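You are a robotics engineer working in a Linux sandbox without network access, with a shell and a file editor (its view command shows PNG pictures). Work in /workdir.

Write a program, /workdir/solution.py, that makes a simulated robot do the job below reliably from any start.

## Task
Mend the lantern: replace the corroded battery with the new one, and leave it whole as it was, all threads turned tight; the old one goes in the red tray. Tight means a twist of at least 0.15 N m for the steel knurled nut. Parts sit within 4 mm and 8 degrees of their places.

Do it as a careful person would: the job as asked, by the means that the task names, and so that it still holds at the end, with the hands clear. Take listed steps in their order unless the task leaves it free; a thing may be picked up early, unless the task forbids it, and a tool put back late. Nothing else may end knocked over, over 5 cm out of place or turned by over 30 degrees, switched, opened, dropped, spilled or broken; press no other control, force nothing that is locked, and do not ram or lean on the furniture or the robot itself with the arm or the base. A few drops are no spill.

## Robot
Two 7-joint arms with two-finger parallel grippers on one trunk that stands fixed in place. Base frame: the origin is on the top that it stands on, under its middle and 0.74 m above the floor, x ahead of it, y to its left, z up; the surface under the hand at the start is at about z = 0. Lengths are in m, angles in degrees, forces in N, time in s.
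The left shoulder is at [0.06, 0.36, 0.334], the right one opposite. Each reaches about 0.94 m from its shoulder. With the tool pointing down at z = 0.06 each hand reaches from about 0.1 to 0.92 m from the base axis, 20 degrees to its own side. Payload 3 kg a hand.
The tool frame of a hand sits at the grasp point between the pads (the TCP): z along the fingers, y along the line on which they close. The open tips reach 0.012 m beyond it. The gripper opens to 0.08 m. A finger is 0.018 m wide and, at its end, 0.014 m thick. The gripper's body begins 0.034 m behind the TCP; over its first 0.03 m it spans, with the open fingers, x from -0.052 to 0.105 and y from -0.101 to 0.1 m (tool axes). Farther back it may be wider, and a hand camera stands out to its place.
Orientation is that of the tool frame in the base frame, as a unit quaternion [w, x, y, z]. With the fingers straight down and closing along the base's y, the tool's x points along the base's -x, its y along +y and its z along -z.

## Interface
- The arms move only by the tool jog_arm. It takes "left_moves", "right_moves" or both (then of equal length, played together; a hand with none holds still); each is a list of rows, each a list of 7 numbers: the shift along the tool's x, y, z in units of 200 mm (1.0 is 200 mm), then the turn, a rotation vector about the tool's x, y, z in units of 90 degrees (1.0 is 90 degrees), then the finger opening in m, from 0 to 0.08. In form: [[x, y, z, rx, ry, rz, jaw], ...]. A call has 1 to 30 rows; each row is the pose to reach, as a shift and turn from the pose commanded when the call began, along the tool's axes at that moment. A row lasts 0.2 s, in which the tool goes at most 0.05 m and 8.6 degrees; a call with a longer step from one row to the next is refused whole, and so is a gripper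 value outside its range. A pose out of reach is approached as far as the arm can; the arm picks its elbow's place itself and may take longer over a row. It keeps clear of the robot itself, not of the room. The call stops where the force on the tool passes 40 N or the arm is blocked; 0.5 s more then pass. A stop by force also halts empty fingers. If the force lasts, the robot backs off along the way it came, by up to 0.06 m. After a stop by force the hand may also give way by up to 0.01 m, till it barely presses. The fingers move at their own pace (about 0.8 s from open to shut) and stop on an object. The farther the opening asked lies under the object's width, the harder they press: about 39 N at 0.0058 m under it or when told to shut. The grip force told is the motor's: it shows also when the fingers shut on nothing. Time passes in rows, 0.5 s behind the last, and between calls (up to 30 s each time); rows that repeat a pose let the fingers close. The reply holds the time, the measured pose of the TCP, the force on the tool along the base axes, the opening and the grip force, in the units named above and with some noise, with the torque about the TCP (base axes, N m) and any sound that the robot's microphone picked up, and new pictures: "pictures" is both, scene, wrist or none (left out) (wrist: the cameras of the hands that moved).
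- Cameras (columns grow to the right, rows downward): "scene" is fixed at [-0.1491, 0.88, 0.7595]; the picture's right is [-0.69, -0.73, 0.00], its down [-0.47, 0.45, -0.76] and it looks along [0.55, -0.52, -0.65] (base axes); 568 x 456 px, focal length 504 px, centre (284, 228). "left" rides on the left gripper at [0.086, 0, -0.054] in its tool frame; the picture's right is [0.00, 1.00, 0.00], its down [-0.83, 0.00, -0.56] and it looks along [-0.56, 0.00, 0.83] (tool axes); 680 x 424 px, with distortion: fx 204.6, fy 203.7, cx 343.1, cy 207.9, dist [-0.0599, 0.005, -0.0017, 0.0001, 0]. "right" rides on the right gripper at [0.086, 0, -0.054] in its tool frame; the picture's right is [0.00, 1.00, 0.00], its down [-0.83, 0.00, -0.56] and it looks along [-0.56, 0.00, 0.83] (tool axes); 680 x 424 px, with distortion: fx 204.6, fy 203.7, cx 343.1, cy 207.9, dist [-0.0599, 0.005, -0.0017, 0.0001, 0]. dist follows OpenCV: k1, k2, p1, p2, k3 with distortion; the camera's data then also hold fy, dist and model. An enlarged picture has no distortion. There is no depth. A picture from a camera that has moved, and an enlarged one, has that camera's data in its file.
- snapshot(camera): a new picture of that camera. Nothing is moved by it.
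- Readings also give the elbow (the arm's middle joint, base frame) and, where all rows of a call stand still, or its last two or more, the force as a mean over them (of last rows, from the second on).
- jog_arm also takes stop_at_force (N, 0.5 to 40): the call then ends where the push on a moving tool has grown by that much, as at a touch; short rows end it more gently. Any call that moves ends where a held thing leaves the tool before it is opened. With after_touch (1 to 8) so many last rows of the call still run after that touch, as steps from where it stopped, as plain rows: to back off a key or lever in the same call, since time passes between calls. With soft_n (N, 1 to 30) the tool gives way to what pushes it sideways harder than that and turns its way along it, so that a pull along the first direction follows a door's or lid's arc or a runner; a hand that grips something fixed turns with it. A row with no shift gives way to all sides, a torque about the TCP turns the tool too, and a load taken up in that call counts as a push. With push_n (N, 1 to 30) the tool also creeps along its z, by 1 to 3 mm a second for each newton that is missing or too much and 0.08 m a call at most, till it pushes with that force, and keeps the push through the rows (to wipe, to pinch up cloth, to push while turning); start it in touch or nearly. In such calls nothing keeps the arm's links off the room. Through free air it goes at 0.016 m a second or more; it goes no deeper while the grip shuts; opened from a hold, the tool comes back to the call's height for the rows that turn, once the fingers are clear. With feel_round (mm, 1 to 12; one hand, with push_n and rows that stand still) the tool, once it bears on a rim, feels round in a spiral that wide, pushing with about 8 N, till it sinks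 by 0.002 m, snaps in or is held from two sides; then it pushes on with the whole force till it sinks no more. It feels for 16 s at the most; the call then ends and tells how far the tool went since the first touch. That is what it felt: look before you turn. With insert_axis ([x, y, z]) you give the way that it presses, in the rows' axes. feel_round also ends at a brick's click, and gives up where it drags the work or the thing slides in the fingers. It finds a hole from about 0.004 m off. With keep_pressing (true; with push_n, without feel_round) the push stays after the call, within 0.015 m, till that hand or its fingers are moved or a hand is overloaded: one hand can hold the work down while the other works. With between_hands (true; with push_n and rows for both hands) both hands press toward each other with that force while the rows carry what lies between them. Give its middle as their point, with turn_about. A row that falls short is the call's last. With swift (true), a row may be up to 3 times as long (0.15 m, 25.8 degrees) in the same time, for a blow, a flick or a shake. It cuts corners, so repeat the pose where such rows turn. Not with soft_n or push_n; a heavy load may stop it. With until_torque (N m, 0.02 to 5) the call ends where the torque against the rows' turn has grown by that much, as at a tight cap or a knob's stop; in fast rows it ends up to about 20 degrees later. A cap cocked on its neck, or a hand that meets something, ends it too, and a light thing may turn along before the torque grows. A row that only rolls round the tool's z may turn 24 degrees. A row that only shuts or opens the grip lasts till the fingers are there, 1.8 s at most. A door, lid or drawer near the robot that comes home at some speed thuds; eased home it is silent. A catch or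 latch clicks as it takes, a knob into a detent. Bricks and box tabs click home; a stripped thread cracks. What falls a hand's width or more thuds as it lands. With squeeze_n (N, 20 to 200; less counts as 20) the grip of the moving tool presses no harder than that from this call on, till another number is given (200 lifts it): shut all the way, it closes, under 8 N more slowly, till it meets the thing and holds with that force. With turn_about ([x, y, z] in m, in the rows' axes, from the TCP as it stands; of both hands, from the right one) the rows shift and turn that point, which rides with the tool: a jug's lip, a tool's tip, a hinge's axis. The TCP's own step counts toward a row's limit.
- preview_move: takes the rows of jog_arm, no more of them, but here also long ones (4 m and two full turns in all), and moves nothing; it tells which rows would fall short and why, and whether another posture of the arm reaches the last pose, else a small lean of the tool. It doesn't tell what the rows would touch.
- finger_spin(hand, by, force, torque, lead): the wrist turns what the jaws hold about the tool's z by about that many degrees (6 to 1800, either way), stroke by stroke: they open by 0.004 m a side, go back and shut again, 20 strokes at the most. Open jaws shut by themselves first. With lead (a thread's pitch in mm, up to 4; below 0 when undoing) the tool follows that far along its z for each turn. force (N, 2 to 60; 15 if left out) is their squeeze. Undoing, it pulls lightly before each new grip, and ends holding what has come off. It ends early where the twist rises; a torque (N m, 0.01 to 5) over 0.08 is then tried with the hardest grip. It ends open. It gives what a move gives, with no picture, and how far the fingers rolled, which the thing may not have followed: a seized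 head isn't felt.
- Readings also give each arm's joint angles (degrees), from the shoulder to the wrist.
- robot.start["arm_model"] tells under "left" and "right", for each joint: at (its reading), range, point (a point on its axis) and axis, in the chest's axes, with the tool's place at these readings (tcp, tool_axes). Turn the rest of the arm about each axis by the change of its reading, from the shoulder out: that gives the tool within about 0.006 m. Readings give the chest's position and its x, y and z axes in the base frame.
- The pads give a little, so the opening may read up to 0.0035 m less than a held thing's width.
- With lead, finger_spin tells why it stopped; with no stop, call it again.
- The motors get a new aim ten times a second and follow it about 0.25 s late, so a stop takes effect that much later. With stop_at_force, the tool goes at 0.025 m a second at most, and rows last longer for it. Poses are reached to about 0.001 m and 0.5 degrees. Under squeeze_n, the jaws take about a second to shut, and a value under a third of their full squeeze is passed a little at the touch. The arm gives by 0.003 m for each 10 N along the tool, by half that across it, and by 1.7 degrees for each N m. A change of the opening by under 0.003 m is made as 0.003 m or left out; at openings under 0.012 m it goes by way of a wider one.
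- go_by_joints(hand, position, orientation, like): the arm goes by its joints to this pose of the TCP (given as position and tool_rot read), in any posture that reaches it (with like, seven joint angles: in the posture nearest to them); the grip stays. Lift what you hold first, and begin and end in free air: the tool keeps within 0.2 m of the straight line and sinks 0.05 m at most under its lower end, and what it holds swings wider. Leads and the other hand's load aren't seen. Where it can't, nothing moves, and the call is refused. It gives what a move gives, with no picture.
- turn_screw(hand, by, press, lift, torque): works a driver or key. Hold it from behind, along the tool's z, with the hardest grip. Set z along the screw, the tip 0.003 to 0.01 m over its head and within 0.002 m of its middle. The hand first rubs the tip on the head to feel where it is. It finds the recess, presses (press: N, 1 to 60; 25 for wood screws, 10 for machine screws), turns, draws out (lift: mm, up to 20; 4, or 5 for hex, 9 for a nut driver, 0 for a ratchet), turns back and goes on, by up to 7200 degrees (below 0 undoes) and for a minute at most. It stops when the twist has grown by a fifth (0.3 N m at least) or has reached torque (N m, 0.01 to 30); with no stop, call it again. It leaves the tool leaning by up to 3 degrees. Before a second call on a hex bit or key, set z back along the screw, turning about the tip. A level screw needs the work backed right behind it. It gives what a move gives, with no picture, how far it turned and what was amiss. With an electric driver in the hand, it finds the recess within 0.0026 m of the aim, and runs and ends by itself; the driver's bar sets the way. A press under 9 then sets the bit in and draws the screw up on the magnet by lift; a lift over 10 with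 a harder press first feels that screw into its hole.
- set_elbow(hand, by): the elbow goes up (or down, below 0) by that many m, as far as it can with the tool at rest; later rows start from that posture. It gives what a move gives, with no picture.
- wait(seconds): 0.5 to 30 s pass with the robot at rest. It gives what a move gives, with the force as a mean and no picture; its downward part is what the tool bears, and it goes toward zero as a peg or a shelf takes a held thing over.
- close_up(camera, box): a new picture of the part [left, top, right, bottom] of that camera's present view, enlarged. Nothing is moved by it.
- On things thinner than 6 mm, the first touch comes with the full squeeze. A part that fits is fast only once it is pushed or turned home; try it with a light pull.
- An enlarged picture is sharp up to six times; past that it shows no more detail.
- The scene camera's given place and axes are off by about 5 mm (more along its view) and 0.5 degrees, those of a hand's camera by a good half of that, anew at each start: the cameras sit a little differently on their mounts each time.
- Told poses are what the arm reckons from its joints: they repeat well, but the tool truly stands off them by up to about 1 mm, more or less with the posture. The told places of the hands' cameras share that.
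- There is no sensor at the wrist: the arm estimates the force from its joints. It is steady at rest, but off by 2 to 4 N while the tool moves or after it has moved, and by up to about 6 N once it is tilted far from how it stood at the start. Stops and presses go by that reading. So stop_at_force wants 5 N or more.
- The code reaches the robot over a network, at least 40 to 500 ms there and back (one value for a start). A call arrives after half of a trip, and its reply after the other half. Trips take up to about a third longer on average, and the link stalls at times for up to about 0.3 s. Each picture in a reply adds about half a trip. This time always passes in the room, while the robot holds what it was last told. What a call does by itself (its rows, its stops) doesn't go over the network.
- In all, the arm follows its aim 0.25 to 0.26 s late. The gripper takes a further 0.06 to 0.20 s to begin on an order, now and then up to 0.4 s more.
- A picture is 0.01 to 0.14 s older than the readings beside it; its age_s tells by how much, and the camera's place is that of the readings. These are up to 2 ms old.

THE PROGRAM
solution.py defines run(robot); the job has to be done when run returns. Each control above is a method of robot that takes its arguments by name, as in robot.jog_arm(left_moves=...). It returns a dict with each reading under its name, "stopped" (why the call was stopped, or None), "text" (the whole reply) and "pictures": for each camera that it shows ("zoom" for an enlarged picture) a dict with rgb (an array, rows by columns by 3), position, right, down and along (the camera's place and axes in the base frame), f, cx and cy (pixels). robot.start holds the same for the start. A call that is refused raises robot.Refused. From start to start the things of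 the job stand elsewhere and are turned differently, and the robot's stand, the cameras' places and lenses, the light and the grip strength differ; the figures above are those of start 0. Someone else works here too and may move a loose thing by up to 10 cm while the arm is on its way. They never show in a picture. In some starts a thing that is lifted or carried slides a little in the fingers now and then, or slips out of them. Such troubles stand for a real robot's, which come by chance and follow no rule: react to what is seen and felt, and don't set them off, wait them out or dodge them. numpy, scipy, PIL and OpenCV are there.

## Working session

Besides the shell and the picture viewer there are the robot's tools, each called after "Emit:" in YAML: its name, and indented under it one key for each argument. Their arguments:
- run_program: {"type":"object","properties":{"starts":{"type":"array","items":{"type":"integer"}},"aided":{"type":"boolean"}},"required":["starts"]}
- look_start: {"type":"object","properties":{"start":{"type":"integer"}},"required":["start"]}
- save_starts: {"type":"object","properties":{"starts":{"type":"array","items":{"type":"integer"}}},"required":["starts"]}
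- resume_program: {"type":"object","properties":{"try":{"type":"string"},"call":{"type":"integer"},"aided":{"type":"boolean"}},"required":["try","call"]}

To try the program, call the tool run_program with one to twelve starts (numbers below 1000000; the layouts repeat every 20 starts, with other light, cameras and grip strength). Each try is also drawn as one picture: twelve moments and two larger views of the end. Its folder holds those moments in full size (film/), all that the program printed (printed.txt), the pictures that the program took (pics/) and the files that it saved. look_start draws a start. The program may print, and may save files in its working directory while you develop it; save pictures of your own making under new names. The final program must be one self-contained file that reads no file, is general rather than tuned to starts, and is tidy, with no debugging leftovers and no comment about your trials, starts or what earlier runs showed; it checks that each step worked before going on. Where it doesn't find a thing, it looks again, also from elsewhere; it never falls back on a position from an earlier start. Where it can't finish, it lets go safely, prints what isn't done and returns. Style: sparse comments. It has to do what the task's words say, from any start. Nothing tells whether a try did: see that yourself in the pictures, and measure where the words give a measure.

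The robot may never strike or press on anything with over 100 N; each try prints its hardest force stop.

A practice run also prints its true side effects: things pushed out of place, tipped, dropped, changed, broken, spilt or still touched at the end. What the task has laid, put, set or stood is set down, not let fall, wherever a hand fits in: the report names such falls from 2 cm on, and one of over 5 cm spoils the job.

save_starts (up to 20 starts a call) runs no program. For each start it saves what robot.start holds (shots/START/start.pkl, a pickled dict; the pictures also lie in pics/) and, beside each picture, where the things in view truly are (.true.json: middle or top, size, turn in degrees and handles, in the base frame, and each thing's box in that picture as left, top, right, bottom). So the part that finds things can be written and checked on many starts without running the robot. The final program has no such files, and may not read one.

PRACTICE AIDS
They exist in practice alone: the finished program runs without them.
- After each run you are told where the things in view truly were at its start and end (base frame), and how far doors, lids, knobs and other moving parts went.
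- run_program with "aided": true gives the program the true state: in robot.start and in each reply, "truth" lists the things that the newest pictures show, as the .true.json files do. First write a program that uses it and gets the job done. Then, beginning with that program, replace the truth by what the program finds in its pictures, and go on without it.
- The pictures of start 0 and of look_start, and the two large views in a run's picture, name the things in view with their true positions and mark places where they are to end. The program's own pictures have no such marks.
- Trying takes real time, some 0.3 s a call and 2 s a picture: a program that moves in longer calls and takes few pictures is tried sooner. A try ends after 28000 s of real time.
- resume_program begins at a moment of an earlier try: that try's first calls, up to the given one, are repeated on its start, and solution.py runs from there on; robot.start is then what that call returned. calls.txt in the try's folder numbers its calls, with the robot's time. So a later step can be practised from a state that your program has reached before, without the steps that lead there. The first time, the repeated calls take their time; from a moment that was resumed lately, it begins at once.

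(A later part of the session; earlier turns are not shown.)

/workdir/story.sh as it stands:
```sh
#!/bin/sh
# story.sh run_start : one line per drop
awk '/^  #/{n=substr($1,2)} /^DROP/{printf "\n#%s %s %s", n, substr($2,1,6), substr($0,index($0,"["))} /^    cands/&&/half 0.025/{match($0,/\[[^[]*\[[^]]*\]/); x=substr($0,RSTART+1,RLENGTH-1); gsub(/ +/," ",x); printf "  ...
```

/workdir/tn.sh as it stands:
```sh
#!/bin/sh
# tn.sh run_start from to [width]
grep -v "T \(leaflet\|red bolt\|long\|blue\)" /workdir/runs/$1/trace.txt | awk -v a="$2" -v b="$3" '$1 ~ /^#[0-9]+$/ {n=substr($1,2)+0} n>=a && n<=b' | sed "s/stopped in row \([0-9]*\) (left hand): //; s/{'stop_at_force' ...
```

Emit:
run_program:
  starts: [230,231,232,236]
  aided: true

```text
start 230: the program ran to its end; ended at 356 s after 198 calls; force stops 0; side effects: none; picture: runs/044_start230/film.png
truly, at the start (base frame, m): orange lantern middle [0.261, 0.389, 0.074], turned -69.0 degrees; new battery middle [0.297, 0.268, 0.053], turned -93.0 degrees; lantern hood middle [0.282, 0.397, 0.101], turned -69.0 degrees; lantern handle middle [0.282, 0.397, 0.147], turned -69.0 degrees; steel knurled nut middle [0.267, 0.438, 0.138], turned -69.0 degrees; steel knurled nut middle [0.297, 0.357, 0.138], turned -69.0 degrees; scrap tray top [0.275, 0.571, 0.004], turned -110.0 degrees; leaflet middle [0.59, 0.384, 0.133], turned -83.0 degrees; leaflet middle [0.582, -0.12, 0.133], turned -90.0 degrees; red bolt carton middle [0.408, 0.284, 0.01], turned -98.0 degrees; long valve cover middle [0.398, 0.03, 0.007], turned -90.0 degrees; red tray middle [0.275, 0.571, 0.015], turned -110.0 degrees; rubber valve cap middle [0.283, 0.048, 0.006], turned -90.0 degrees; rubber valve cap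 middle [0.283, 0.094, 0.006], turned -90.0 degrees; refilled battery middle [0.298, -0.12, 0.058], turned -90.0 degrees; rubber valve cap middle [0.283, 0.002, 0.006], turned -90.0 degrees
truly, at the end (base frame, m): orange lantern middle [0.362, 0.408, 0.074], turned -87.0 degrees; new battery middle [0.297, 0.268, 0.053], turned -93.0 degrees; lantern hood middle [0.385, 0.41, 0.102], turned -87.0 degrees; lantern handle middle [0.385, 0.41, 0.147], turned -87.0 degrees; steel knurled nut middle [0.384, 0.422, 0.138], turned 109.0 degrees; steel knurled nut middle [0.387, 0.367, 0.138], turned -87.0 degrees; scrap tray top [0.275, 0.571, 0.004], turned -110.0 degrees; leaflet middle [0.59, 0.384, 0.133], turned -83.0 degrees; red tray middle [0.275, 0.571, 0.015], turned -110.0 degrees; red bolt carton middle [0.408, 0.284, 0.01], turned -98.0 degrees; plate pack middle [0.371, -0.416, 0.06], turned -90.0 degrees; plate pack middle [0.371, -0.478, 0.06], turned -90.0 degrees; plate pack middle [0.265, -0.416, 0.06], turned -90.0 degrees; plate pack middle [0.265, -0.478, 0.06], turned -90.0 degrees; drying board middle [0.318, -0.478, 0.01], turned -90.0 degrees
truly, parts that move: flat brown box inner wall turns from 90 (shut) to 0 (open) degrees: 0 at the start, 0 to 0 on the way, 0 at the end; flat brown box right front ear turns from 90 (shut) to 0 (open) degrees: -0 at the start, -0 to -0 on the way, -0 at the end; flat brown box wall top turns from 90 (shut) to 0 (open) degrees: -0 at the start, -0 to -0 on the way, -0 at the end
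Stopped: no grip on the nut. Not done: take off the nut; take off the nut; take off the handle; take off the hood; take off the contact bridge; put the corroded battery in the tray; fit the new battery; fit the contact bridge; fit the hood; fit the handle; fit and tighten the nuts; stand the lantern back; lift the hand clear
t=356 calls=198

start 231: the program ran to its end; ended at 6446 s after 2347 calls; force stops 0; side effects: none; picture: runs/044_start231/film.png
truly, at the start (base frame, m): orange lantern middle [0.287, 0.368, 0.074], turned -81.0 degrees; new battery middle [0.252, 0.224, 0.053], turned -111.0 degrees; lantern hood middle [0.309, 0.372, 0.101], turned -81.0 degrees; lantern handle middle [0.309, 0.372, 0.147], turned -81.0 degrees; steel knurled nut middle [0.303, 0.415, 0.138], turned -81.0 degrees; steel knurled nut middle [0.316, 0.33, 0.138], turned -81.0 degrees; scrap tray top [0.324, 0.636, 0.004], turned -121.0 degrees; leaflet middle [0.582, -0.12, 0.133], turned -90.0 degrees; leaflet middle [0.586, 0.407, 0.133], turned -96.0 degrees; red tray middle [0.324, 0.636, 0.015], turned -121.0 degrees; long valve cover middle [0.398, 0.03, 0.007], turned -90.0 degrees; refilled battery middle [0.298, -0.12, 0.058], turned -90.0 degrees; rubber valve cap middle [0.283, 0.048, 0.006], turned -90.0 degrees; rubber valve cap middle [0.283, 0.002, 0.006], turned -90.0 degrees; rubber valve cap middle [0.283, 0.094, 0.006], turned -90.0 degrees; red bolt carton middle [0.408, 0.284, 0.01], turned -98.0 degrees
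truly, at the end (base frame, m): orange lantern middle [0.354, 0.403, 0.074], turned -70.0 degrees; contact bridge middle [0.375, 0.412, 0.111], turned -70.0 degrees; lantern hood middle [0.376, 0.412, 0.102], turned -70.0 degrees; lantern handle middle [0.31, 0.159, 0.022], turned -60.0 degrees; steel knurled nut middle [0.36, 0.231, 0.007], turned 85.0 degrees; steel knurled nut middle [0.315, 0.149, 0.013], turned 74.0 degrees; corroded battery middle [0.326, 0.634, 0.057], turned -76.0 degrees; scrap tray top [0.324, 0.636, 0.004], turned -121.0 degrees; leaflet middle [0.586, 0.407, 0.133], turned -96.0 degrees; plate pack middle [0.371, -0.416, 0.06], turned -90.0 degrees; plate pack middle [0.371, -0.478, 0.06], turned -90.0 degrees; plate pack middle [0.265, -0.416, 0.06], turned -90.0 degrees; plate pack middle [0.265, -0.478, 0.06], turned -90.0 degrees; red bolt carton middle [0.408, 0.284, 0.01], turned -98.0 degrees; drying board middle [0.318, -0.478, 0.01], turned -90.0 degrees
truly, parts that move: flat brown box inner wall turns from 90 (shut) to 0 (open) degrees: 0 at the start, 0 to 0 on the way, 0 at the end; flat brown box right front ear turns from 90 (shut) to 0 (open) degrees: -0 at the start, -0 to -0 on the way, -0 at the end; flat brown box wall top turns from 90 (shut) to 0 (open) degrees: -0 at the start, -0 to -0 on the way, -0 at the end; flat brown box front wall turns from 90 (shut) to 0 (open) degrees: -0 at the start, -0 to -0 on the way, -0 at the end; flat brown box right side turns from 90 (shut) to 0 (open) degrees: -0 at the start, -0 to -0 on the way, -0 at the end; flat brown box right back ear turns from 90 (shut) to 0 (open) degrees: 0 at the start, 0 to 0 on the way, 0 at the end; flat brown box left front ear turns from 90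 (shut) to 0 (open) degrees: -0 at the start, -0 to -0 on the way, -0 at the end
Stopped: the nut is nowhere to be seen. Not done: fit and tighten the nuts; stand the lantern back; lift the hand clear
t=6446 calls=2347

start 232: the program ran to its end; ended at 343 s after 198 calls; force stops 0; side effects: none; picture: runs/044_start232/film.png
truly, at the start (base frame, m): orange lantern middle [0.299, 0.413, 0.074], turned -79.0 degrees; new battery middle [0.331, 0.223, 0.053], turned -84.0 degrees; lantern hood middle [0.321, 0.417, 0.101], turned -79.0 degrees; lantern handle middle [0.321, 0.417, 0.147], turned -79.0 degrees; steel knurled nut middle [0.313, 0.459, 0.138], turned -79.0 degrees; steel knurled nut middle [0.329, 0.375, 0.138], turned -79.0 degrees; scrap tray top [0.295, 0.578, 0.004], turned -67.0 degrees; leaflet middle [0.549, 0.467, 0.133], turned -91.0 degrees; red tray middle [0.295, 0.578, 0.015], turned -67.0 degrees; leaflet middle [0.582, -0.12, 0.133], turned -90.0 degrees; red bolt carton middle [0.408, 0.284, 0.01], turned -98.0 degrees; long valve cover middle [0.398, 0.03, 0.007], turned -90.0 degrees; refilled battery middle [0.298, -0.12, 0.058], turned -90.0 degrees
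truly, at the end (base frame, m): orange lantern middle [0.355, 0.412, 0.074], turned -79.0 degrees; new battery middle [0.331, 0.223, 0.053], turned -84.0 degrees; lantern hood middle [0.377, 0.417, 0.102], turned -79.0 degrees; lantern handle middle [0.377, 0.417, 0.147], turned -79.0 degrees; steel knurled nut middle [0.376, 0.431, 0.138], turned 152.0 degrees; steel knurled nut middle [0.386, 0.375, 0.138], turned -79.0 degrees; scrap tray top [0.295, 0.578, 0.004], turned -67.0 degrees; leaflet middle [0.549, 0.467, 0.133], turned -91.0 degrees; red tray middle [0.295, 0.578, 0.015], turned -67.0 degrees; red bolt carton middle [0.408, 0.284, 0.01], turned -98.0 degrees; plate pack middle [0.371, -0.416, 0.06], turned -90.0 degrees; plate pack middle [0.371, -0.478, 0.06], turned -90.0 degrees; plate pack middle [0.265, -0.416, 0.06], turned -90.0 degrees; plate pack middle [0.265, -0.478, 0.06], turned -90.0 degrees; drying board middle [0.318, -0.478, 0.01], turned -90.0 degrees
truly, parts that move: flat brown box right front ear turns from 90 (shut) to 0 (open) degrees: -0 at the start, -0 to -0 on the way, -0 at the end; flat brown box inner wall turns from 90 (shut) to 0 (open) degrees: 0 at the start, 0 to 0 on the way, 0 at the end; flat brown box wall top turns from 90 (shut) to 0 (open) degrees: -0 at the start, -0 to -0 on the way, -0 at the end
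Stopped: no grip on the nut. Not done: take off the nut; take off the nut; take off the handle; take off the hood; take off the contact bridge; put the corroded battery in the tray; fit the new battery; fit the contact bridge; fit the hood; fit the handle; fit and tighten the nuts; stand the lantern back; lift the hand clear
t=342 calls=198

start 236: the program ran to its end; ended at 3042 s after 1160 calls; force stops 0; side effects: none; picture: runs/044_start236/film.png
truly, at the start (base frame, m): orange lantern middle [0.275, 0.367, 0.074], turned -109.0 degrees; new battery middle [0.265, 0.213, 0.053], turned -88.0 degrees; lantern hood middle [0.297, 0.359, 0.101], turned -109.0 degrees; lantern handle middle [0.297, 0.359, 0.147], turned -109.0 degrees; steel knurled nut middle [0.311, 0.4, 0.138], turned -109.0 degrees; steel knurled nut middle [0.283, 0.319, 0.138], turned -109.0 degrees; scrap tray top [0.303, 0.58, 0.004], turned -56.0 degrees; red tray middle [0.303, 0.58, 0.015], turned -56.0 degrees; leaflet middle [0.582, -0.12, 0.133], turned -90.0 degrees; leaflet middle [0.607, 0.396, 0.133], turned -86.0 degrees; red bolt carton middle [0.408, 0.284, 0.01], turned -98.0 degrees; long valve cover middle [0.398, 0.03, 0.007], turned -90.0 degrees; refilled battery middle [0.298, -0.12, 0.058], turned -90.0 degrees; rubber valve cap middle [0.283, 0.002, 0.006], turned -90.0 degrees; rubber valve cap middle [0.283, 0.048, 0.006], turned -90.0 degrees; rubber valve cap middle [0.283, 0.094, 0.006], turned -90.0 degrees
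truly, at the end (base frame, m): orange lantern middle [0.329, 0.447, 0.074], turned 177.0 degrees; lantern hood middle [0.328, 0.424, 0.101], turned 177.0 degrees; lantern handle middle [0.327, 0.424, 0.147], turned 178.0 degrees; steel knurled nut middle [0.285, 0.427, 0.138], turned -73.0 degrees; steel knurled nut middle [0.32, 0.423, 0.138], turned 140.0 degrees; corroded battery middle [0.3, 0.579, 0.057], turned -76.0 degrees; scrap tray top [0.301, 0.583, 0.004], turned -58.0 degrees; plate pack middle [0.371, -0.416, 0.06], turned -90.0 degrees; plate pack middle [0.371, -0.478, 0.06], turned -90.0 degrees; plate pack middle [0.265, -0.416, 0.06], turned -90.0 degrees; plate pack middle [0.265, -0.478, 0.06], turned -90.0 degrees; drying board middle [0.318, -0.478, 0.01], turned -90.0 degrees
truly, parts that move: flat brown box inner wall turns from 90 (shut) to 0 (open) degrees: 0 at the start, 0 to 0 on the way, 0 at the end; flat brown box right front ear turns from 90 (shut) to 0 (open) degrees: -0 at the start, -0 to -0 on the way, -0 at the end; flat brown box wall top turns from 90 (shut) to 0 (open) degrees: -0 at the start, -0 to -0 on the way, -0 at the end; flat brown box front wall turns from 90 (shut) to 0 (open) degrees: -0 at the start, -0 to -0 on the way, -0 at the end; flat brown box right side turns from 90 (shut) to 0 (open) degrees: -0 at the start, -0 to -0 on the way, -0 at the end; flat brown box left front ear turns from 90 (shut) to 0 (open) degrees: -0 at the start, -0 to -0 on the way, -0 at the end; flat brown box right back ear turns from 90 (shut) to 0 (open) degrees: 0 at the start, 0 to 0 on the way, 0 at the end
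Stopped: the arm fell short. Not done: fit and tighten the nuts; stand the lantern back; lift the hand clear
t=3042 calls=1160
```

```bash
cd /workdir; ./tn.sh 044_start230 94 135 190 | grep -v "jog[0-9]*  .*0.3[23][0-9]*\] \|close_up\|fit_lantern\|^[A-Z_]* \|T orange\|T lantern hood\|T new\|T red\|T contact"; for s in 231 232 236; do ./story.sh 044_start$s 900; done
```

```text
!! Trouble slip
!! Trouble no grip on the nut
!! Trouble no grip on the nut
!! Trouble no grip on the nut
 ML G {0.48 0.82 r0 [461 639 52]}
#318 nut [ 0.017 -0.002  0.134] studs0.26 {0.40 0.64 r0 [354 403 73]} {0.12 0.25 r1 [481 285 11]} {0.15 0.35 r1 [490 356 23]} {0.19 0.38 r1 [491 356 21]} {0.16 0.32 r1 [491 356 11]} {0.16 0.31 r1 [500 457 11]} {0.13 0.28 r1 [511 557 11]} {0.18 0.34 r1 [500 457 11]} {0.09 0.18 r1 [386 97 11]} {0.07 0.22 r1 [ 69 275 11]} {0.11 0.24 r1 [480 271 11]} {0.35 0.80 r0 [379 400 138]} {0.03 0.13 r2 [394 368 132]} !453(the nut is not where it was) studs0.36 {0.51 0.72 r0 [355 404 73]} {0.14 0.28 r1 [481 284 11]} {0.09 0.23 r1 [498 462 23]} {0.07 0.29 r1 [506 478 11]} {0.12 0.24 r1 [478 256 11]} {0.17 0.33 r1 [491 356 11]} {0.12 0.25 r1 [512 558 11]} {} {0.09 0.18 r0 [411 94 7]} {0.10 0.28 r1 [ 60 449 11]} {0.10 0.26 r0 [488 304 7]} {0.16 0.34 r1 [491 356 21]} !564(the nut is nowhere to be seen) studs0.35 {0.49 0.70 r0 [355 404 73]} {0.12 0.26 r1 [481 285 11]} {0.08 0.21 r1 [498 461 23]} {0.16 0.32 
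 ML
#95 nut [-0.017  0.002  0.134] studs0.50 !111(no grip on the nut) !121(no grip on the nut) !131(no grip on the nut) !141(no grip on the nut) !151(no grip on the nut) !161(no grip on the nut) !171(no grip on the nut) !181(no grip on the nut) !191(no grip on the nut) !191(no grip on the nut)
 ML G {0.55 0.82 r0 [309 159 52]}
#317 nut [ 0.017 -0.002  0.134] studs0.38 {0.44 0.73 r0 [353 405 73]} {0.36 0.83 r0 [378 394 138]} {} !366(the nut is not where it was) studs0.34 {0.51 0.72 r0 [353 404 73]} {0.14 0.28 r1 [513 429 11]} {0.19 0.36 r1 [520 329 11]} {0.13 0.32 r1 [507 526 11]} {0.15 0.29 r1 [512 429 11]} {} {0.13 0.26 r1 [523 238 11]} {0.11 0.29 r1 [ 60 449 11]} {} {0.16 0.45 r1 [415 277 11]} {0.13 0.51 r1 [412 278 21]} {0.06 0.30 r1 [375 358 136]} !478(the nut is nowhere to be seen) studs0.42 {0.52 0.74 r0 [352 404 73]} {0.11 0.24 r1 [510 471 11]} {0.15 0.29 r1 [512 429 11]} {0.19 0.39 r1 [505 530 11]} {0.17 0.35 r1 [512 433 11]} {0.19 0.35 r1 [520 328 11]} {0.12 0.25 r1 [524 235 11]} {} {0.09 0.27 r1 [ 67 446 11]} {} {0.14 0.39 r1 [415 277 11]} {0.06 0.30 r1 [369 457 136]} {0.06 0.26 r1 [385 361 136]} !597(the nut is nowhere to be seen) studs0.40 {0.50 0.72 r0 [352 404 73]} {0.15 0.29 r1 [512 429 11]} {0.
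#822 nut [-0.02  -0.023  0.135] studs0.53 G !834(the nut is not where it was) {0.18 0.36 r1 [505 530 11]} {0.11 0.26 r1 [512 596 21]} {0.14 0.31 r1 [486 774 11]} {0.16 0.27 r1 [381 804 11]} {0.19 0.31 r1 [378 839 11]} {0.04 0.13 r1 [647 752 36]} {} {0.07 0.22 r1 [750 778 11]} {0.07 0.20 r1 [747 763 11]} {0.32 0.74 r0 [377 395 138]} {0.67 0.78 r0 [349 422 132]} G {0.69 0.79 r0 [419 680 7]} !1001(the lantern is not where it was) {0.35 0.64 r0 [327 414 73]} !1112(the lantern is not where it was) {0.36 0.61 r0 [337 451 73]} !1137(the lantern is not where it was) !1141(the arm fell short) !1145(the arm fell short) !1149(the arm fell short) !1153(the arm fell short) !1153(the arm fell short)
```

```bash
cd /workdir && ls && wc -l src/*.py && cat build.sh && diff -r src_v8 src
```

```text
B10.pkl
B13.pkl
R5.pkl
R5b.pkl
R7.pkl
S.pkl
S5.pkl
W5.pkl
__pycache__
a.out
b.out
ba.out
ba.py
ba_src
build.sh
dev.py
e1.py
e2.py
e3.py
e4.py
e5.py
e6.py
e7.py
e8.py
e9.py
ed.py
geo.py
ik.py
kin.py
lost.py
mc.py
mc10.py
mc11.py
mc12.py
mc13.py
mc2.py
mc3.py
mc4.py
mc5.py
mc6.py
mc7.py
mc8.py
mc9.py
mont.py
new.pkl
new2.pkl
pics
pv.py
reach.py
runs
shots
solution.py
src
src_v0
src_v1
src_v2
src_v3
src_v4
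src_v5
src_v6
src_v7
src_v8
start0
story.sh
t1.py
t10.py
t11.py
t12.py
t13.py
t14.py
t15.py
t16.py
t17.py
t18.py
t19.py
t2.py
t20.py
t21.py
t22.py
t23.py
t24.py
t25.py
t26.py
t27.py
t28.py
t29.py
t3.out
t3.py
t30.py
t31.py
t32.py
t33.py
t34.py
t35.py
t36.py
t37.py
t38.py
t39.py
t4.py
t40.py
t41.py
t5.py
t6.py
t7.py
t8.py
t9.py
tab.py
tb.sh
tn.sh
tq.py
tq2.py
tq3.py
tum.py
tv.sh
v
    72 src/base0.py
    57 src/bench.py
   101 src/camera.py
    15 src/dev.py
   450 src/job.py
   170 src/look.py
   209 src/motion.py
   184 src/parts.py
   207 src/plan.py
   282 src/shape.py
   104 src/trace.py
    41 src/x1.py
    19 src/x10.py
    21 src/x11.py
    36 src/x12.py
    34 src/x2.py
    28 src/x3.py
    38 src/x4.py
    20 src/x5.py
    19 src/x6.py
     5 src/x7.py
    17 src/x8.py
    25 src/x9.py
  2154 total
#!/bin/sh
cd /workdir/src && cat motion.py camera.py shape.py parts.py bench.py plan.py look.py job.py "$@" > ../solution.py && cd .. && python3 -m py_compile solution.py && wc -l solution.py
diff -r src_v8/job.py src/job.py
7c7
<         self.tight = []
---
>         self.tight, self.dragged = [], 0.0
164c164
<         Returns whether the nut took the lantern along under that push.
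---
>         Returns whether the nut took the lantern along under that push, at once or bit by bit.
177,178c177,180
<             firm = sign * followed > 5 and self.arm.load > 17 * ease and not sunk
<             if sunk or sign * followed > 5:
---
>             if self.arm.load > 17 * ease and not sunk:
>                 self.dragged += sign * followed
>                 firm = sign * followed > 5 or self.dragged > 14
>             if firm or sunk or sign * followed > 5:
185c187
<         nut.pose = Pose(nut.pose.p, self.body.pose.R)
---
>         nut.pose, self.dragged = Pose(nut.pose.p, self.body.pose.R), 0.0
201a204
>         self.dragged = 0.0
341a345,350
>     def bare_hood(self):
>         """Take the handle off again, for a nut that has fallen beside it."""
>         while self.tight:
>             self.persist(self.remove, self.tight.pop())
>         self.persist(self.remove, self.handle)
> 
346c355,357
<             if self.tight and not handy:
---
>             if any(nut.middle[2] > 0.1 for nut in loose if nut not in handy):
>                 self.bare_hood()
>             elif self.tight and not handy:
347a359,360
>             if self.handle not in self.mounted:
>                 self.refit(self.handle)
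383a397
>         self.arm.unwind(140)
diff -r src_v8/look.py src/look.py
113,116c113,117
<         """Look for a part from above, ever farther round its last place."""
<         centre = part.middle if part.pose else self.area
<         for half in (0.13, 0.2, 0.35):
<             views, tried = self.look_round(centre, half, 0.1), []
---
>         """Look for a part from above: ever farther round its last place, and round the lantern."""
>         last, lantern = (thing.middle if thing.pose else self.area for thing in (part, self.body))
>         tried = []
>         for centre, half in ((last, 0.13), (last, 0.2), (last, 0.35), (lantern, 0.13)):
>             views, before = self.look_round(centre, half, 0.1), len(tried)
118,119c119,120
<                 place = guess.place(part.shape.middle)
<                 if len(tried) < 3 and all(np.linalg.norm(place - other) > 0.03 for other in tried):
---
>                 place, count = guess.place(part.shape.middle), len(tried) - before
>                 if count == 0 or count < 3 and all(np.linalg.norm(place - other) > 0.03 for other in tried):
diff -r src_v8/parts.py src/parts.py
93,94c93,94
<         self.width, self.cost, play = self.fields[2:]
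<         self.opening = self.width + play
---
>         self.width, self.cost, self.play = self.fields[2:]
>         self.opening = self.width + self.play
111,112c111,112
< def pinches(shape, axis, width, middle, span):
<     """Grips from all round that close along the axis: on the middle, and moved by up to span (mm)."""
---
> def pinches(shape, play, axis, width, middle, span, aside=0):
>     """Grips from all round that close along the axis: on the middle, moved by up to span, and aside on the pads (mm)."""
117,119c117,119
<     for back in (-0.008, 0.0, 0.004, 0.008):
<         cost = np.linalg.norm(on.p - shape.middle, axis=1) + 1500 * (back + 0.008) ** 2
<         grips = Grip(on.backed(back).p, on.R, width / 1000, cost)
---
>     for across, back in product(sorted({0, -aside, aside}), (-0.008, 0.0, 0.004, 0.008)):
>         cost = np.linalg.norm(on.p - shape.middle, axis=1) + 1500 * (back + 0.008) ** 2 + abs(across) / 20
>         grips = Grip((on @ Pose([across / 1000, 0, -back])).p, on.R, width / 1000, cost, play)
148c148
<         stacks = [self.grip[None], *[grips for way in self.pinch for grips in pinches(self.shape, *way)]]
---
>         stacks = [self.grip[None], *[grips for way in self.pinch for grips in pinches(self.shape, self.grip.play, *way)]]
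diff -r src_v8/plan.py src/plan.py
49c49,50
<                           [(0, 90), (0, 180)], [('y', 21.5, (0, 0, 7.5), (0, 0, 3.5)), ('z', 14, (0, 0, 7), (0, 0, 0))]) for x in (-1, 1)]
---
>                           [(0, 90), (0, 180)], [('y', 21.5, (0, 0, 7.5), (0, 0, 3.5), 6), ('z', 14, (0, 0, 7), (0, 0, 0), 6)])
>                      for x in (-1, 1)]
149c150
<             if options and options[0][0] < REGRASP:
---
>             if options and options[0][0] < REGRASP or part in self.nuts and abs(part.pose.R[2, 2]) > 0.99:
183a185,186
>         for drag in () if aside else (-15, -30, -45):  # tightening the nuts turns the lantern that way
>             costs += 30 * np.maximum(0.01 - gap(spots.turned(drag).place(BODY.cloud)), 0)
diff -r src_v8/trace.py src/trace.py
85c85
< for _n in 'wrench picture survey calibrate move_lantern return_lantern take_off park pick_up put_on screw_on set_down find recover free_hand see_on_studs remove refit discard examine set_right lift square_up give_up fetch shift look_on_lantern'.split():
---
> for _n in 'wrench picture survey calibrate move_lantern return_lantern take_off park pick_up put_on screw_on set_down find recover free_hand see_on_studs remove refit discard examine set_right lift square_up give_up fetch shift look_on_lantern bare_hood'.split():
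Only in src: x12.py
```

```bash
cd /workdir && cat src/job.py
```

```text
class Job(Watcher):
    def __init__(self, robot):
        super().__init__(robot)
        self.held = self.grip = self.hold = self.sighted = self.goal = self.place = self.home = None
        self.tight, self.dragged = [], 0.0

    def travel(self, goal):
        """Up, across and down to the goal, high enough to pass over everything."""
        self.arm.unwind(160)
        start, cloud = self.arm.aim, hand_points(self.arm.jaw)
        if self.held:
            cloud = np.vstack([cloud, self.hold.place(self.held.shape.cloud)])
        gap = self.room(self.held)

        def room(tool, sag=0.0):
            return gap(np.vstack([self.arm.underside(tool, self.arm.jaw), tool.place(cloud)]) - UP * sag)

        wanted = np.clip(min(room(start), room(goal)), 0.012, 0.025)
        lowest = start.p[2] if self.held else min(start.p[2], goal.p[2])
        if np.linalg.norm((goal.p - start.p)[:2]) > 0.04:
            lowest = max(lowest, 0.115 - (cloud @ goal.R[2]).min())
        for z in np.arange(lowest, max(lowest, 0.42) + 0.001, 0.01):
            way = [start.at_least(z), goal.at_least(z)]
            if min(room(tool, 0.015) for tool in self.arm.steps(way, 0.015, arc=True)) >= wanted:
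                break
        self.arm.go(*way, arc=True)
        if self.arm.go(goal, arc=True, stop_at_force=15):
            raise Trouble('the hand met something on its way')
        if self.held:
            self.held.pose = self.arm.tool @ self.hold

    def calibrate(self):
        views = []
        for yaw, z in ((-90, 0.25), (0, 0.21), (90, 0.25), (180, 0.22)):
            self.travel(self.body.pose @ Pose([0, 0, z], down(yaw)))
            views.append(self.picture((self.whole, self.body.pose)))
            if yaw == -90:
                self.fit_lantern(views[0])
        self.put_lantern(fit(self.whole, self.body.pose, views, calibrate=True)[0])

    def approach(self, part, grip):
        self.grip, self.arm.jaw, self.goal = grip, grip.opening, part.pose @ grip
        self.travel(self.goal.backed(HOVER))
        self.see(part)
        tool = part.pose @ grip
        if tool.apart(self.goal)[1] > 20:
            raise Trouble(f'the {part.name} stands turned')
        self.arm.go(tool.backed(HOVER - 0.015))
        if self.arm.go(tool, step=0.004, stop_at_force=7):
            raise Trouble(f'the hand met something at the {part.name}')

    def close_on(self, part):
        self.arm.grip(0.0)
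        if not self.holding():
            raise Trouble(f'no grip on the {part.name}')

    def holding(self):
        return self.arm.jaw == 0 and -0.005 < self.arm.width - self.grip.width < 0.003

    def take(self, part):
        self.close_on(part)
        off = (part.pose @ self.grip).local(self.arm.tool.p)
        self.held, self.hold = part, Pose(-off * [1, 0, 1]) @ self.grip.inverse()

    def sight(self, part):
        """Note how the part looks in the fingers, to tell later how far it slid."""
        view = self.picture((part.shape, part.pose))
        tool = view.told @ self.eye.inverse()
        doubt = np.kron(np.eye(2), tool.R) @ np.diag([0.003, 0.001, 0.003, 0.01, 0.02, 0.01])
        pose, share = fit(part.shape, tool @ self.hold, [view], doubt, self.things(part))
        if share < 0.55:
            self.open()
            self.lose(part)
        self.sighted = tool.inverse() @ pose

    def see_hold(self):
        """Correct the hold for a slide, and measure the lantern in the same picture."""
        part, pose = self.held, self.arm.tool @ self.hold
        view = self.picture((part.shape, pose), (BODY, self.body.pose))
        tool = view.told @ self.eye.inverse()
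        before = tool @ self.sighted
        now, share = best_fit(part.shape, [before.raised(-drop) for drop in (0, 0.004, 0.008, 0.012)], view, SLID,
                              self.things(part), 0.003)
        if share < 0.45:
            raise Trouble(f'the {part.name} has shifted in the fingers')
        slide = Pose((now.p - before.p) @ tool.R)
        self.hold, self.sighted = slide @ self.hold, slide @ self.sighted
        part.pose = tool @ self.hold
        self.fit_lantern(view)

    def lower(self, tool, force=6):
        """Down till the load bears; returns by how much the tool stays above its goal."""
        self.arm.go(*map(tool.raised, np.linspace(0.002, -0.008, 9)), step=0.0025, stop_at_force=force)
        return self.arm.tool.p[2] - tool.p[2]

    def open(self):
        self.held = None
        self.arm.grip(self.grip.opening)

    def let_go(self, part):
        self.open()
        self.arm.go(self.arm.aim.backed(HOVER), step=0.02)
        self.see(part)

    def carry_lantern(self, pose):
        """By its handle and just off the bench."""
        self.take(self.body)
        self.arm.go(self.arm.aim.raised(0.011), step=0.004)
        self.arm.go((pose @ self.grip).raised(0.011), step=0.012)
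        self.lower(pose @ self.grip)
        self.put_lantern(pose)
        self.let_go(self.body)

    def move_lantern(self, loose, aside=False):
        self.approach(self.body, self.lantern_grip(self.body.pose))
        self.watch()
        self.home = self.home or self.body.pose
        self.carry_lantern(self.lantern_place(self.grip, loose, aside))

    def bring_lantern(self, pose):
        self.approach(self.body, self.lantern_grip(self.body.pose, pose))
        self.carry_lantern(pose)

    def return_lantern(self, pose=None):
        """Where no one grip serves all the way, it is taken anew halfway."""
        pose = pose or self.home
        try:
            self.lantern_grip(self.body.pose, pose)
        except Trouble:
            self.bring_lantern(self.body.pose.nudged(self.body.pose.way_to(pose) / 2))
        self.bring_lantern(pose)

    def at_nut(self, nut, angle=0.0):
        return (standing(*nut.pose.p[:2], self.seat(nut).p[2], self.body.pose.yaw) @ nut.grip).turned(angle)

    def wind(self, nut, degrees):
        nut.slack = min(nut.slack + degrees, THREAD)
        nut.pose = standing(*nut.pose.p[:2], self.seat(nut).p[2], self.body.pose.yaw)

    def follow(self, nut, angles):
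        """See how far the lantern has turned about the nut; the angles are guesses."""
        pivot, before = Pose(nut.pose.p), self.body.pose
        self.fit_lantern(self.picture((BODY, before), (HANDLE, self.handle.pose)),
                         *[pivot.turned(angle) @ pivot.inverse() @ before for angle in angles])
        return wrap(self.body.pose.yaw - before.yaw)

    def spin_nut(self, nut, sign, strokes):
        """Quick strokes on a nut that runs free; a sign above 0 undoes."""
        self.arm.go(self.at_nut(nut, -sign * STROKE), jaw=nut.grip.opening)
        rows, swing = [], sign * np.linspace(-STROKE, STROKE, 5)
        for _ in range(strokes):
            for angle in swing:
                rows.append((self.at_nut(nut, angle), 0.0))
                self.wind(nut, sign * GAIN / len(swing))
            rows += [(self.at_nut(nut, angle), nut.grip.opening) for angle in swing[::-1]]
        self.arm.jog(rows)
        self.follow(nut, (0, 6 * sign))

    def wrench(self, nut, sign, steps):
        """A slow stroke that presses the lantern to the bench, whose friction then sets the twist.

        Returns whether the nut took the lantern along under that push, at once or bit by bit.
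        """
        self.arm.go(self.at_nut(nut, -sign * STROKE), jaw=nut.grip.opening)
        self.close_on(nut)
        height, firm = self.arm.tool.p[2], False
        ease = 0.85 if nut.slack < -240 else 1.0  # weak fingers slip on the knurl under the full push
        self.arm.go(self.arm.aim.raised(-PUSH * ease), step=0.0015, pressing=True)
        self.follow(nut, (0,))
        for _ in range(steps):
            self.arm.go(self.arm.aim.turned(sign * 10), pressing=True)
            followed = self.follow(nut, (0, 5 * sign, 10 * sign))
            self.wind(nut, sign * 10 - followed)
            sunk = height - self.arm.tool.p[2] > 0.003
            if self.arm.load > 17 * ease and not sunk:
                self.dragged += sign * followed
                firm = sign * followed > 5 or self.dragged > 14
            if firm or sunk or sign * followed > 5:
                break
        self.arm.go(self.arm.aim.raised(PUSH * ease - 0.001), step=0.004, pressing=True)
        self.open()
        return firm

    def unscrew(self, nut):
        nut.pose, self.dragged = Pose(nut.pose.p, self.body.pose.R), 0.0
        self.approach(nut, nut.grip)
        if nut.slack < 30 and self.wrench(nut, 1, 4) and self.wrench(nut, 1, 4):
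            raise Trouble('a nut is seized')
        while nut.slack < THREAD:
            self.spin_nut(nut, 1, 3)
        for _ in range(8):
            self.arm.go(self.at_nut(nut, -6))
            self.take(nut)
            self.arm.go(self.at_nut(nut))
            if not self.arm.go(self.arm.aim.raised(0.006), step=0.001, stop_at_force=6):
                return
            self.open()
            self.wrench(nut, 1, 8)
        raise Trouble('a nut does not come off')

    def screw_on(self, nut):
        self.dragged = 0.0
        while nut.slack > GAIN:
            self.spin_nut(nut, -1, int(min(3, nut.slack // GAIN)))
        while nut.slack > -720:
            if self.wrench(nut, -1, 8):
                nut.slack = 0
                self.tight.append(nut)
                self.arm.go(self.at_nut(nut))
                return
        nut.slack = THREAD
        raise Trouble('a nut does not turn tight')

    def take_off(self, part, choose_place):
        if part in self.nuts:
            self.unscrew(part)
        else:
            self.approach(part, part.grip)
            self.take(part)
        self.watch()
        self.place = choose_place(part, self.grip)
        self.mounted.remove(part)
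        self.arm.go(self.arm.aim.raised(CLEAR - (self.arm.aim @ self.hold).p[2]), step=0.006)
        self.set_down(*self.place)

    def set_down(self, release, rest):
        part, self.goal = self.held, release @ self.hold.inverse()
        self.travel(self.goal.raised(0.04))
        if part is self.old and self.in_tray(part):
            self.see(self.tray)
        if not -0.007 < self.lower(self.goal) < 0.024:
            raise Trouble(f'the {part.name} does not reach the bench')
        part.pose = rest
        self.let_go(part)

    def park(self):
        with suppress(Trouble):
            self.place = self.free_place(self.held, self.grip)
        self.set_down(*self.place)

    def lift(self, part, grip):
        self.approach(part, grip)
        self.take(part)
        self.place = part.pose, part.pose
        if grip is part.grip:
            self.sight(part)
        self.arm.go(self.arm.aim.raised(0.02), step=0.006)

    def square_up(self, part, grip):
        self.approach(part, grip)
        self.tried.append(self.goal)
        self.arm.grip(0.0)
        self.open()
        self.arm.go(self.arm.aim.backed(HOVER), step=0.02)

    def set_right(self, part):
        """Turn the part or set it down anew, till it stands on the bench where the plain grip reaches it."""
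        for _ in range(8):
            grip, place = self.next_grip(part)
            if grip is part.grip:
                return
            if place:
                self.lift(part, grip)
                self.set_down(*place)
            else:
                self.square_up(part, grip)
            self.check(part)
        raise Trouble(f'the {part.name} does not come to stand')

    def pick_up(self, part):
        self.set_right(part)
        self.lift(part, part.grip)

    def shift(self, part):
        self.pick_up(part)
        self.park()

    def put_on(self, part):
        """Over the studs and down; where it catches on an edge, feel round for the way in."""
        def at(height, shift=np.zeros(3)):
            return self.seat(part).raised(height) @ Pose(shift) @ self.hold.inverse()

        clear = CLEAR - self.seat(part).p[2]
        self.travel(at(clear + 0.022) if part in self.nuts else at(clear) @ Pose([-0.045, 0, 0]))
        self.see_hold()
        self.arm.go(at(clear))
        left = self.lower(at(0))
        for k, shift in enumerate([np.zeros(3), *PROBES]):
            if left < 0.0025:
                break
            self.arm.go(self.arm.aim.raised(0.003))
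            if k == 0:
                self.see_hold()
            self.arm.go(at(self.arm.aim.p[2] - at(0).p[2], shift))
            left = self.lower(at(0, shift), 9)
        if abs(left) > 0.0035:
            raise Trouble(f'the {part.name} does not go home')
        part.pose = self.seat(part)
        self.mounted.append(part)

    def remove(self, part):
        if part in self.mounted:
            self.take_off(part, self.free_place)
        elif self.in_reach(part):
            self.set_right(part)
        for fallen in [nut for nut in self.nuts if nut not in self.mounted and nut.middle[2] > 0.05]:
            self.check(fallen)
            if self.in_reach(fallen):
                self.set_right(fallen)

    def discard(self, part):
        if part in self.mounted:
            self.take_off(part, self.tray_place)
        while not self.in_tray(part):
            self.pick_up(part)
            self.set_down(*self.tray_place(part, self.grip))

    def refit(self, part):
        if part in self.mounted and not self.seated(part):
            self.remove(part)
        if part not in self.mounted:
            self.pick_up(part)
            self.put_on(part)
            self.open()
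        else:
            self.approach(part, part.grip)
        if part in self.nuts:
            self.screw_on(part)
        self.let_go(part)
        if not self.seated(part):
            raise Trouble(f'the {part.name} is off its place')

    def fetch(self, nut):
        """Stand the lantern aside for as long as it takes to get a nut out from beside it."""
        self.check(nut)
        place = self.body.pose
        self.kept_free = [(self.whole, place)]
        self.persist(self.move_lantern, nut, True)
        with suppress(Trouble):
            self.persist(self.shift, nut)
        self.persist(self.return_lantern, place)

    def bare_hood(self):
        """Take the handle off again, for a nut that has fallen beside it."""
        while self.tight:
            self.persist(self.remove, self.tight.pop())
        self.persist(self.remove, self.handle)

    def refit_nuts(self):
        """A nut that lies out of reach comes last: by then the other holds the handle on."""
        while loose := [nut for nut in self.nuts[::-1] if nut not in self.tight]:
            handy = [nut for nut in loose if nut in self.mounted or self.in_reach(nut)]
            if any(nut.middle[2] > 0.1 for nut in loose if nut not in handy):
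                self.bare_hood()
            elif self.tight and not handy:
                self.fetch(loose[0])
            if self.handle not in self.mounted:
                self.refit(self.handle)
            self.refit((handy or loose)[0])

    def free_hand(self):
        """Set down what the hand still holds, and leave the things."""
        part = self.held
        if part and part not in self.mounted:
            pose = self.arm.tool @ self.hold
            if part is self.body:
                self.put_lantern(standing(*pose.p[:2], 0, pose.yaw))
            else:
                part.pose = pose
            if not self.holding():
                self.missing.append(part)
            elif part is self.body:
                self.lower(part.pose @ self.hold.inverse())
            else:
                return self.park()
        self.held = None
        self.arm.go(self.arm.tool, pressing=True)
        self.arm.grip(max(self.arm.jaw, min(self.arm.width + 0.008, 0.08)))
        with suppress(Trouble):
            self.arm.go(self.arm.aim.backed(0.04), step=0.01)

    def look_on_lantern(self, part):
        """A part may have fallen onto the studs, and may have knocked the lantern round."""
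        for _ in range(2):
            self.arm.jaw, before = part.grip.opening, self.body.pose
            self.travel(self.seat(part).raised(HOVER).at_least(CLEAR - 0.05) @ part.grip)
            if self.see_on_studs(part):
                return self.mounted.append(part)
            self.examine(self.body, before)
            if np.all(before.apart(self.body.pose) < [0.002, 2]):
                return

    def recover(self):
        self.free_hand()
        self.arm.unwind(140)
        while self.missing:
            part = self.missing[0]
            if part in self.mounted:
                self.mounted.remove(part)
            if part not in (self.body, self.tray) and np.linalg.norm((part.pose.p - self.seat(part).p)[:2]) < 0.06:
                self.look_on_lantern(part)
            if part not in self.mounted:
                self.find(part)
            self.missing = [other for other in self.missing if other is not part]

    def persist(self, step, *args):
        for attempt in range(9, -1, -1):
            try:
                if attempt < 9:
                    self.recover()
                return step(*args)
            except (Trouble, self.robot.Refused) as trouble:
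                self.tried += [self.goal] * bool(self.goal)
                self.goal = None
                if not attempt:
                    raise Trouble(trouble)

    def give_up(self):
        """Leave nothing in the hand: what finds no place goes down where it is."""
        with suppress(Trouble, self.robot.Refused):
            self.free_hand()
        with suppress(Trouble, self.robot.Refused):
            if self.held:
                self.lower(Pose(self.arm.aim.p * [1, 1, 0], self.arm.aim.R))
        with suppress(Trouble, self.robot.Refused):
            self.held = None
            self.free_hand()
            self.rise()

    def steps(self):
        return [('clear the right arm away', self.clear_right_arm), ('find the things', self.survey),
                ('bring the lantern in reach', self.move_lantern, self.new), ('measure the lantern', self.calibrate),
                *[(f'take off the {part.name}', self.remove, part) for part in (*self.nuts, self.handle, self.hood, self.bridge)],
                ('put the corroded battery in the tray', self.discard, self.old),
                *[(f'fit the {part.name}', self.refit, part) for part in (self.new, self.bridge, self.hood, self.handle)],
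                ('fit and tighten the nuts', self.refit_nuts), ('stand the lantern back', self.return_lantern), ('lift the hand clear', self.rise)]


def run(robot):
    job = Job(robot)
    steps = job.steps()
    try:
        while steps:
            job.persist(*steps[0][1:])
            del steps[0]
    except Trouble as trouble:
        print(f'Stopped: {trouble}. Not done:', '; '.join(step[0] for step in steps))
        job.give_up()
```

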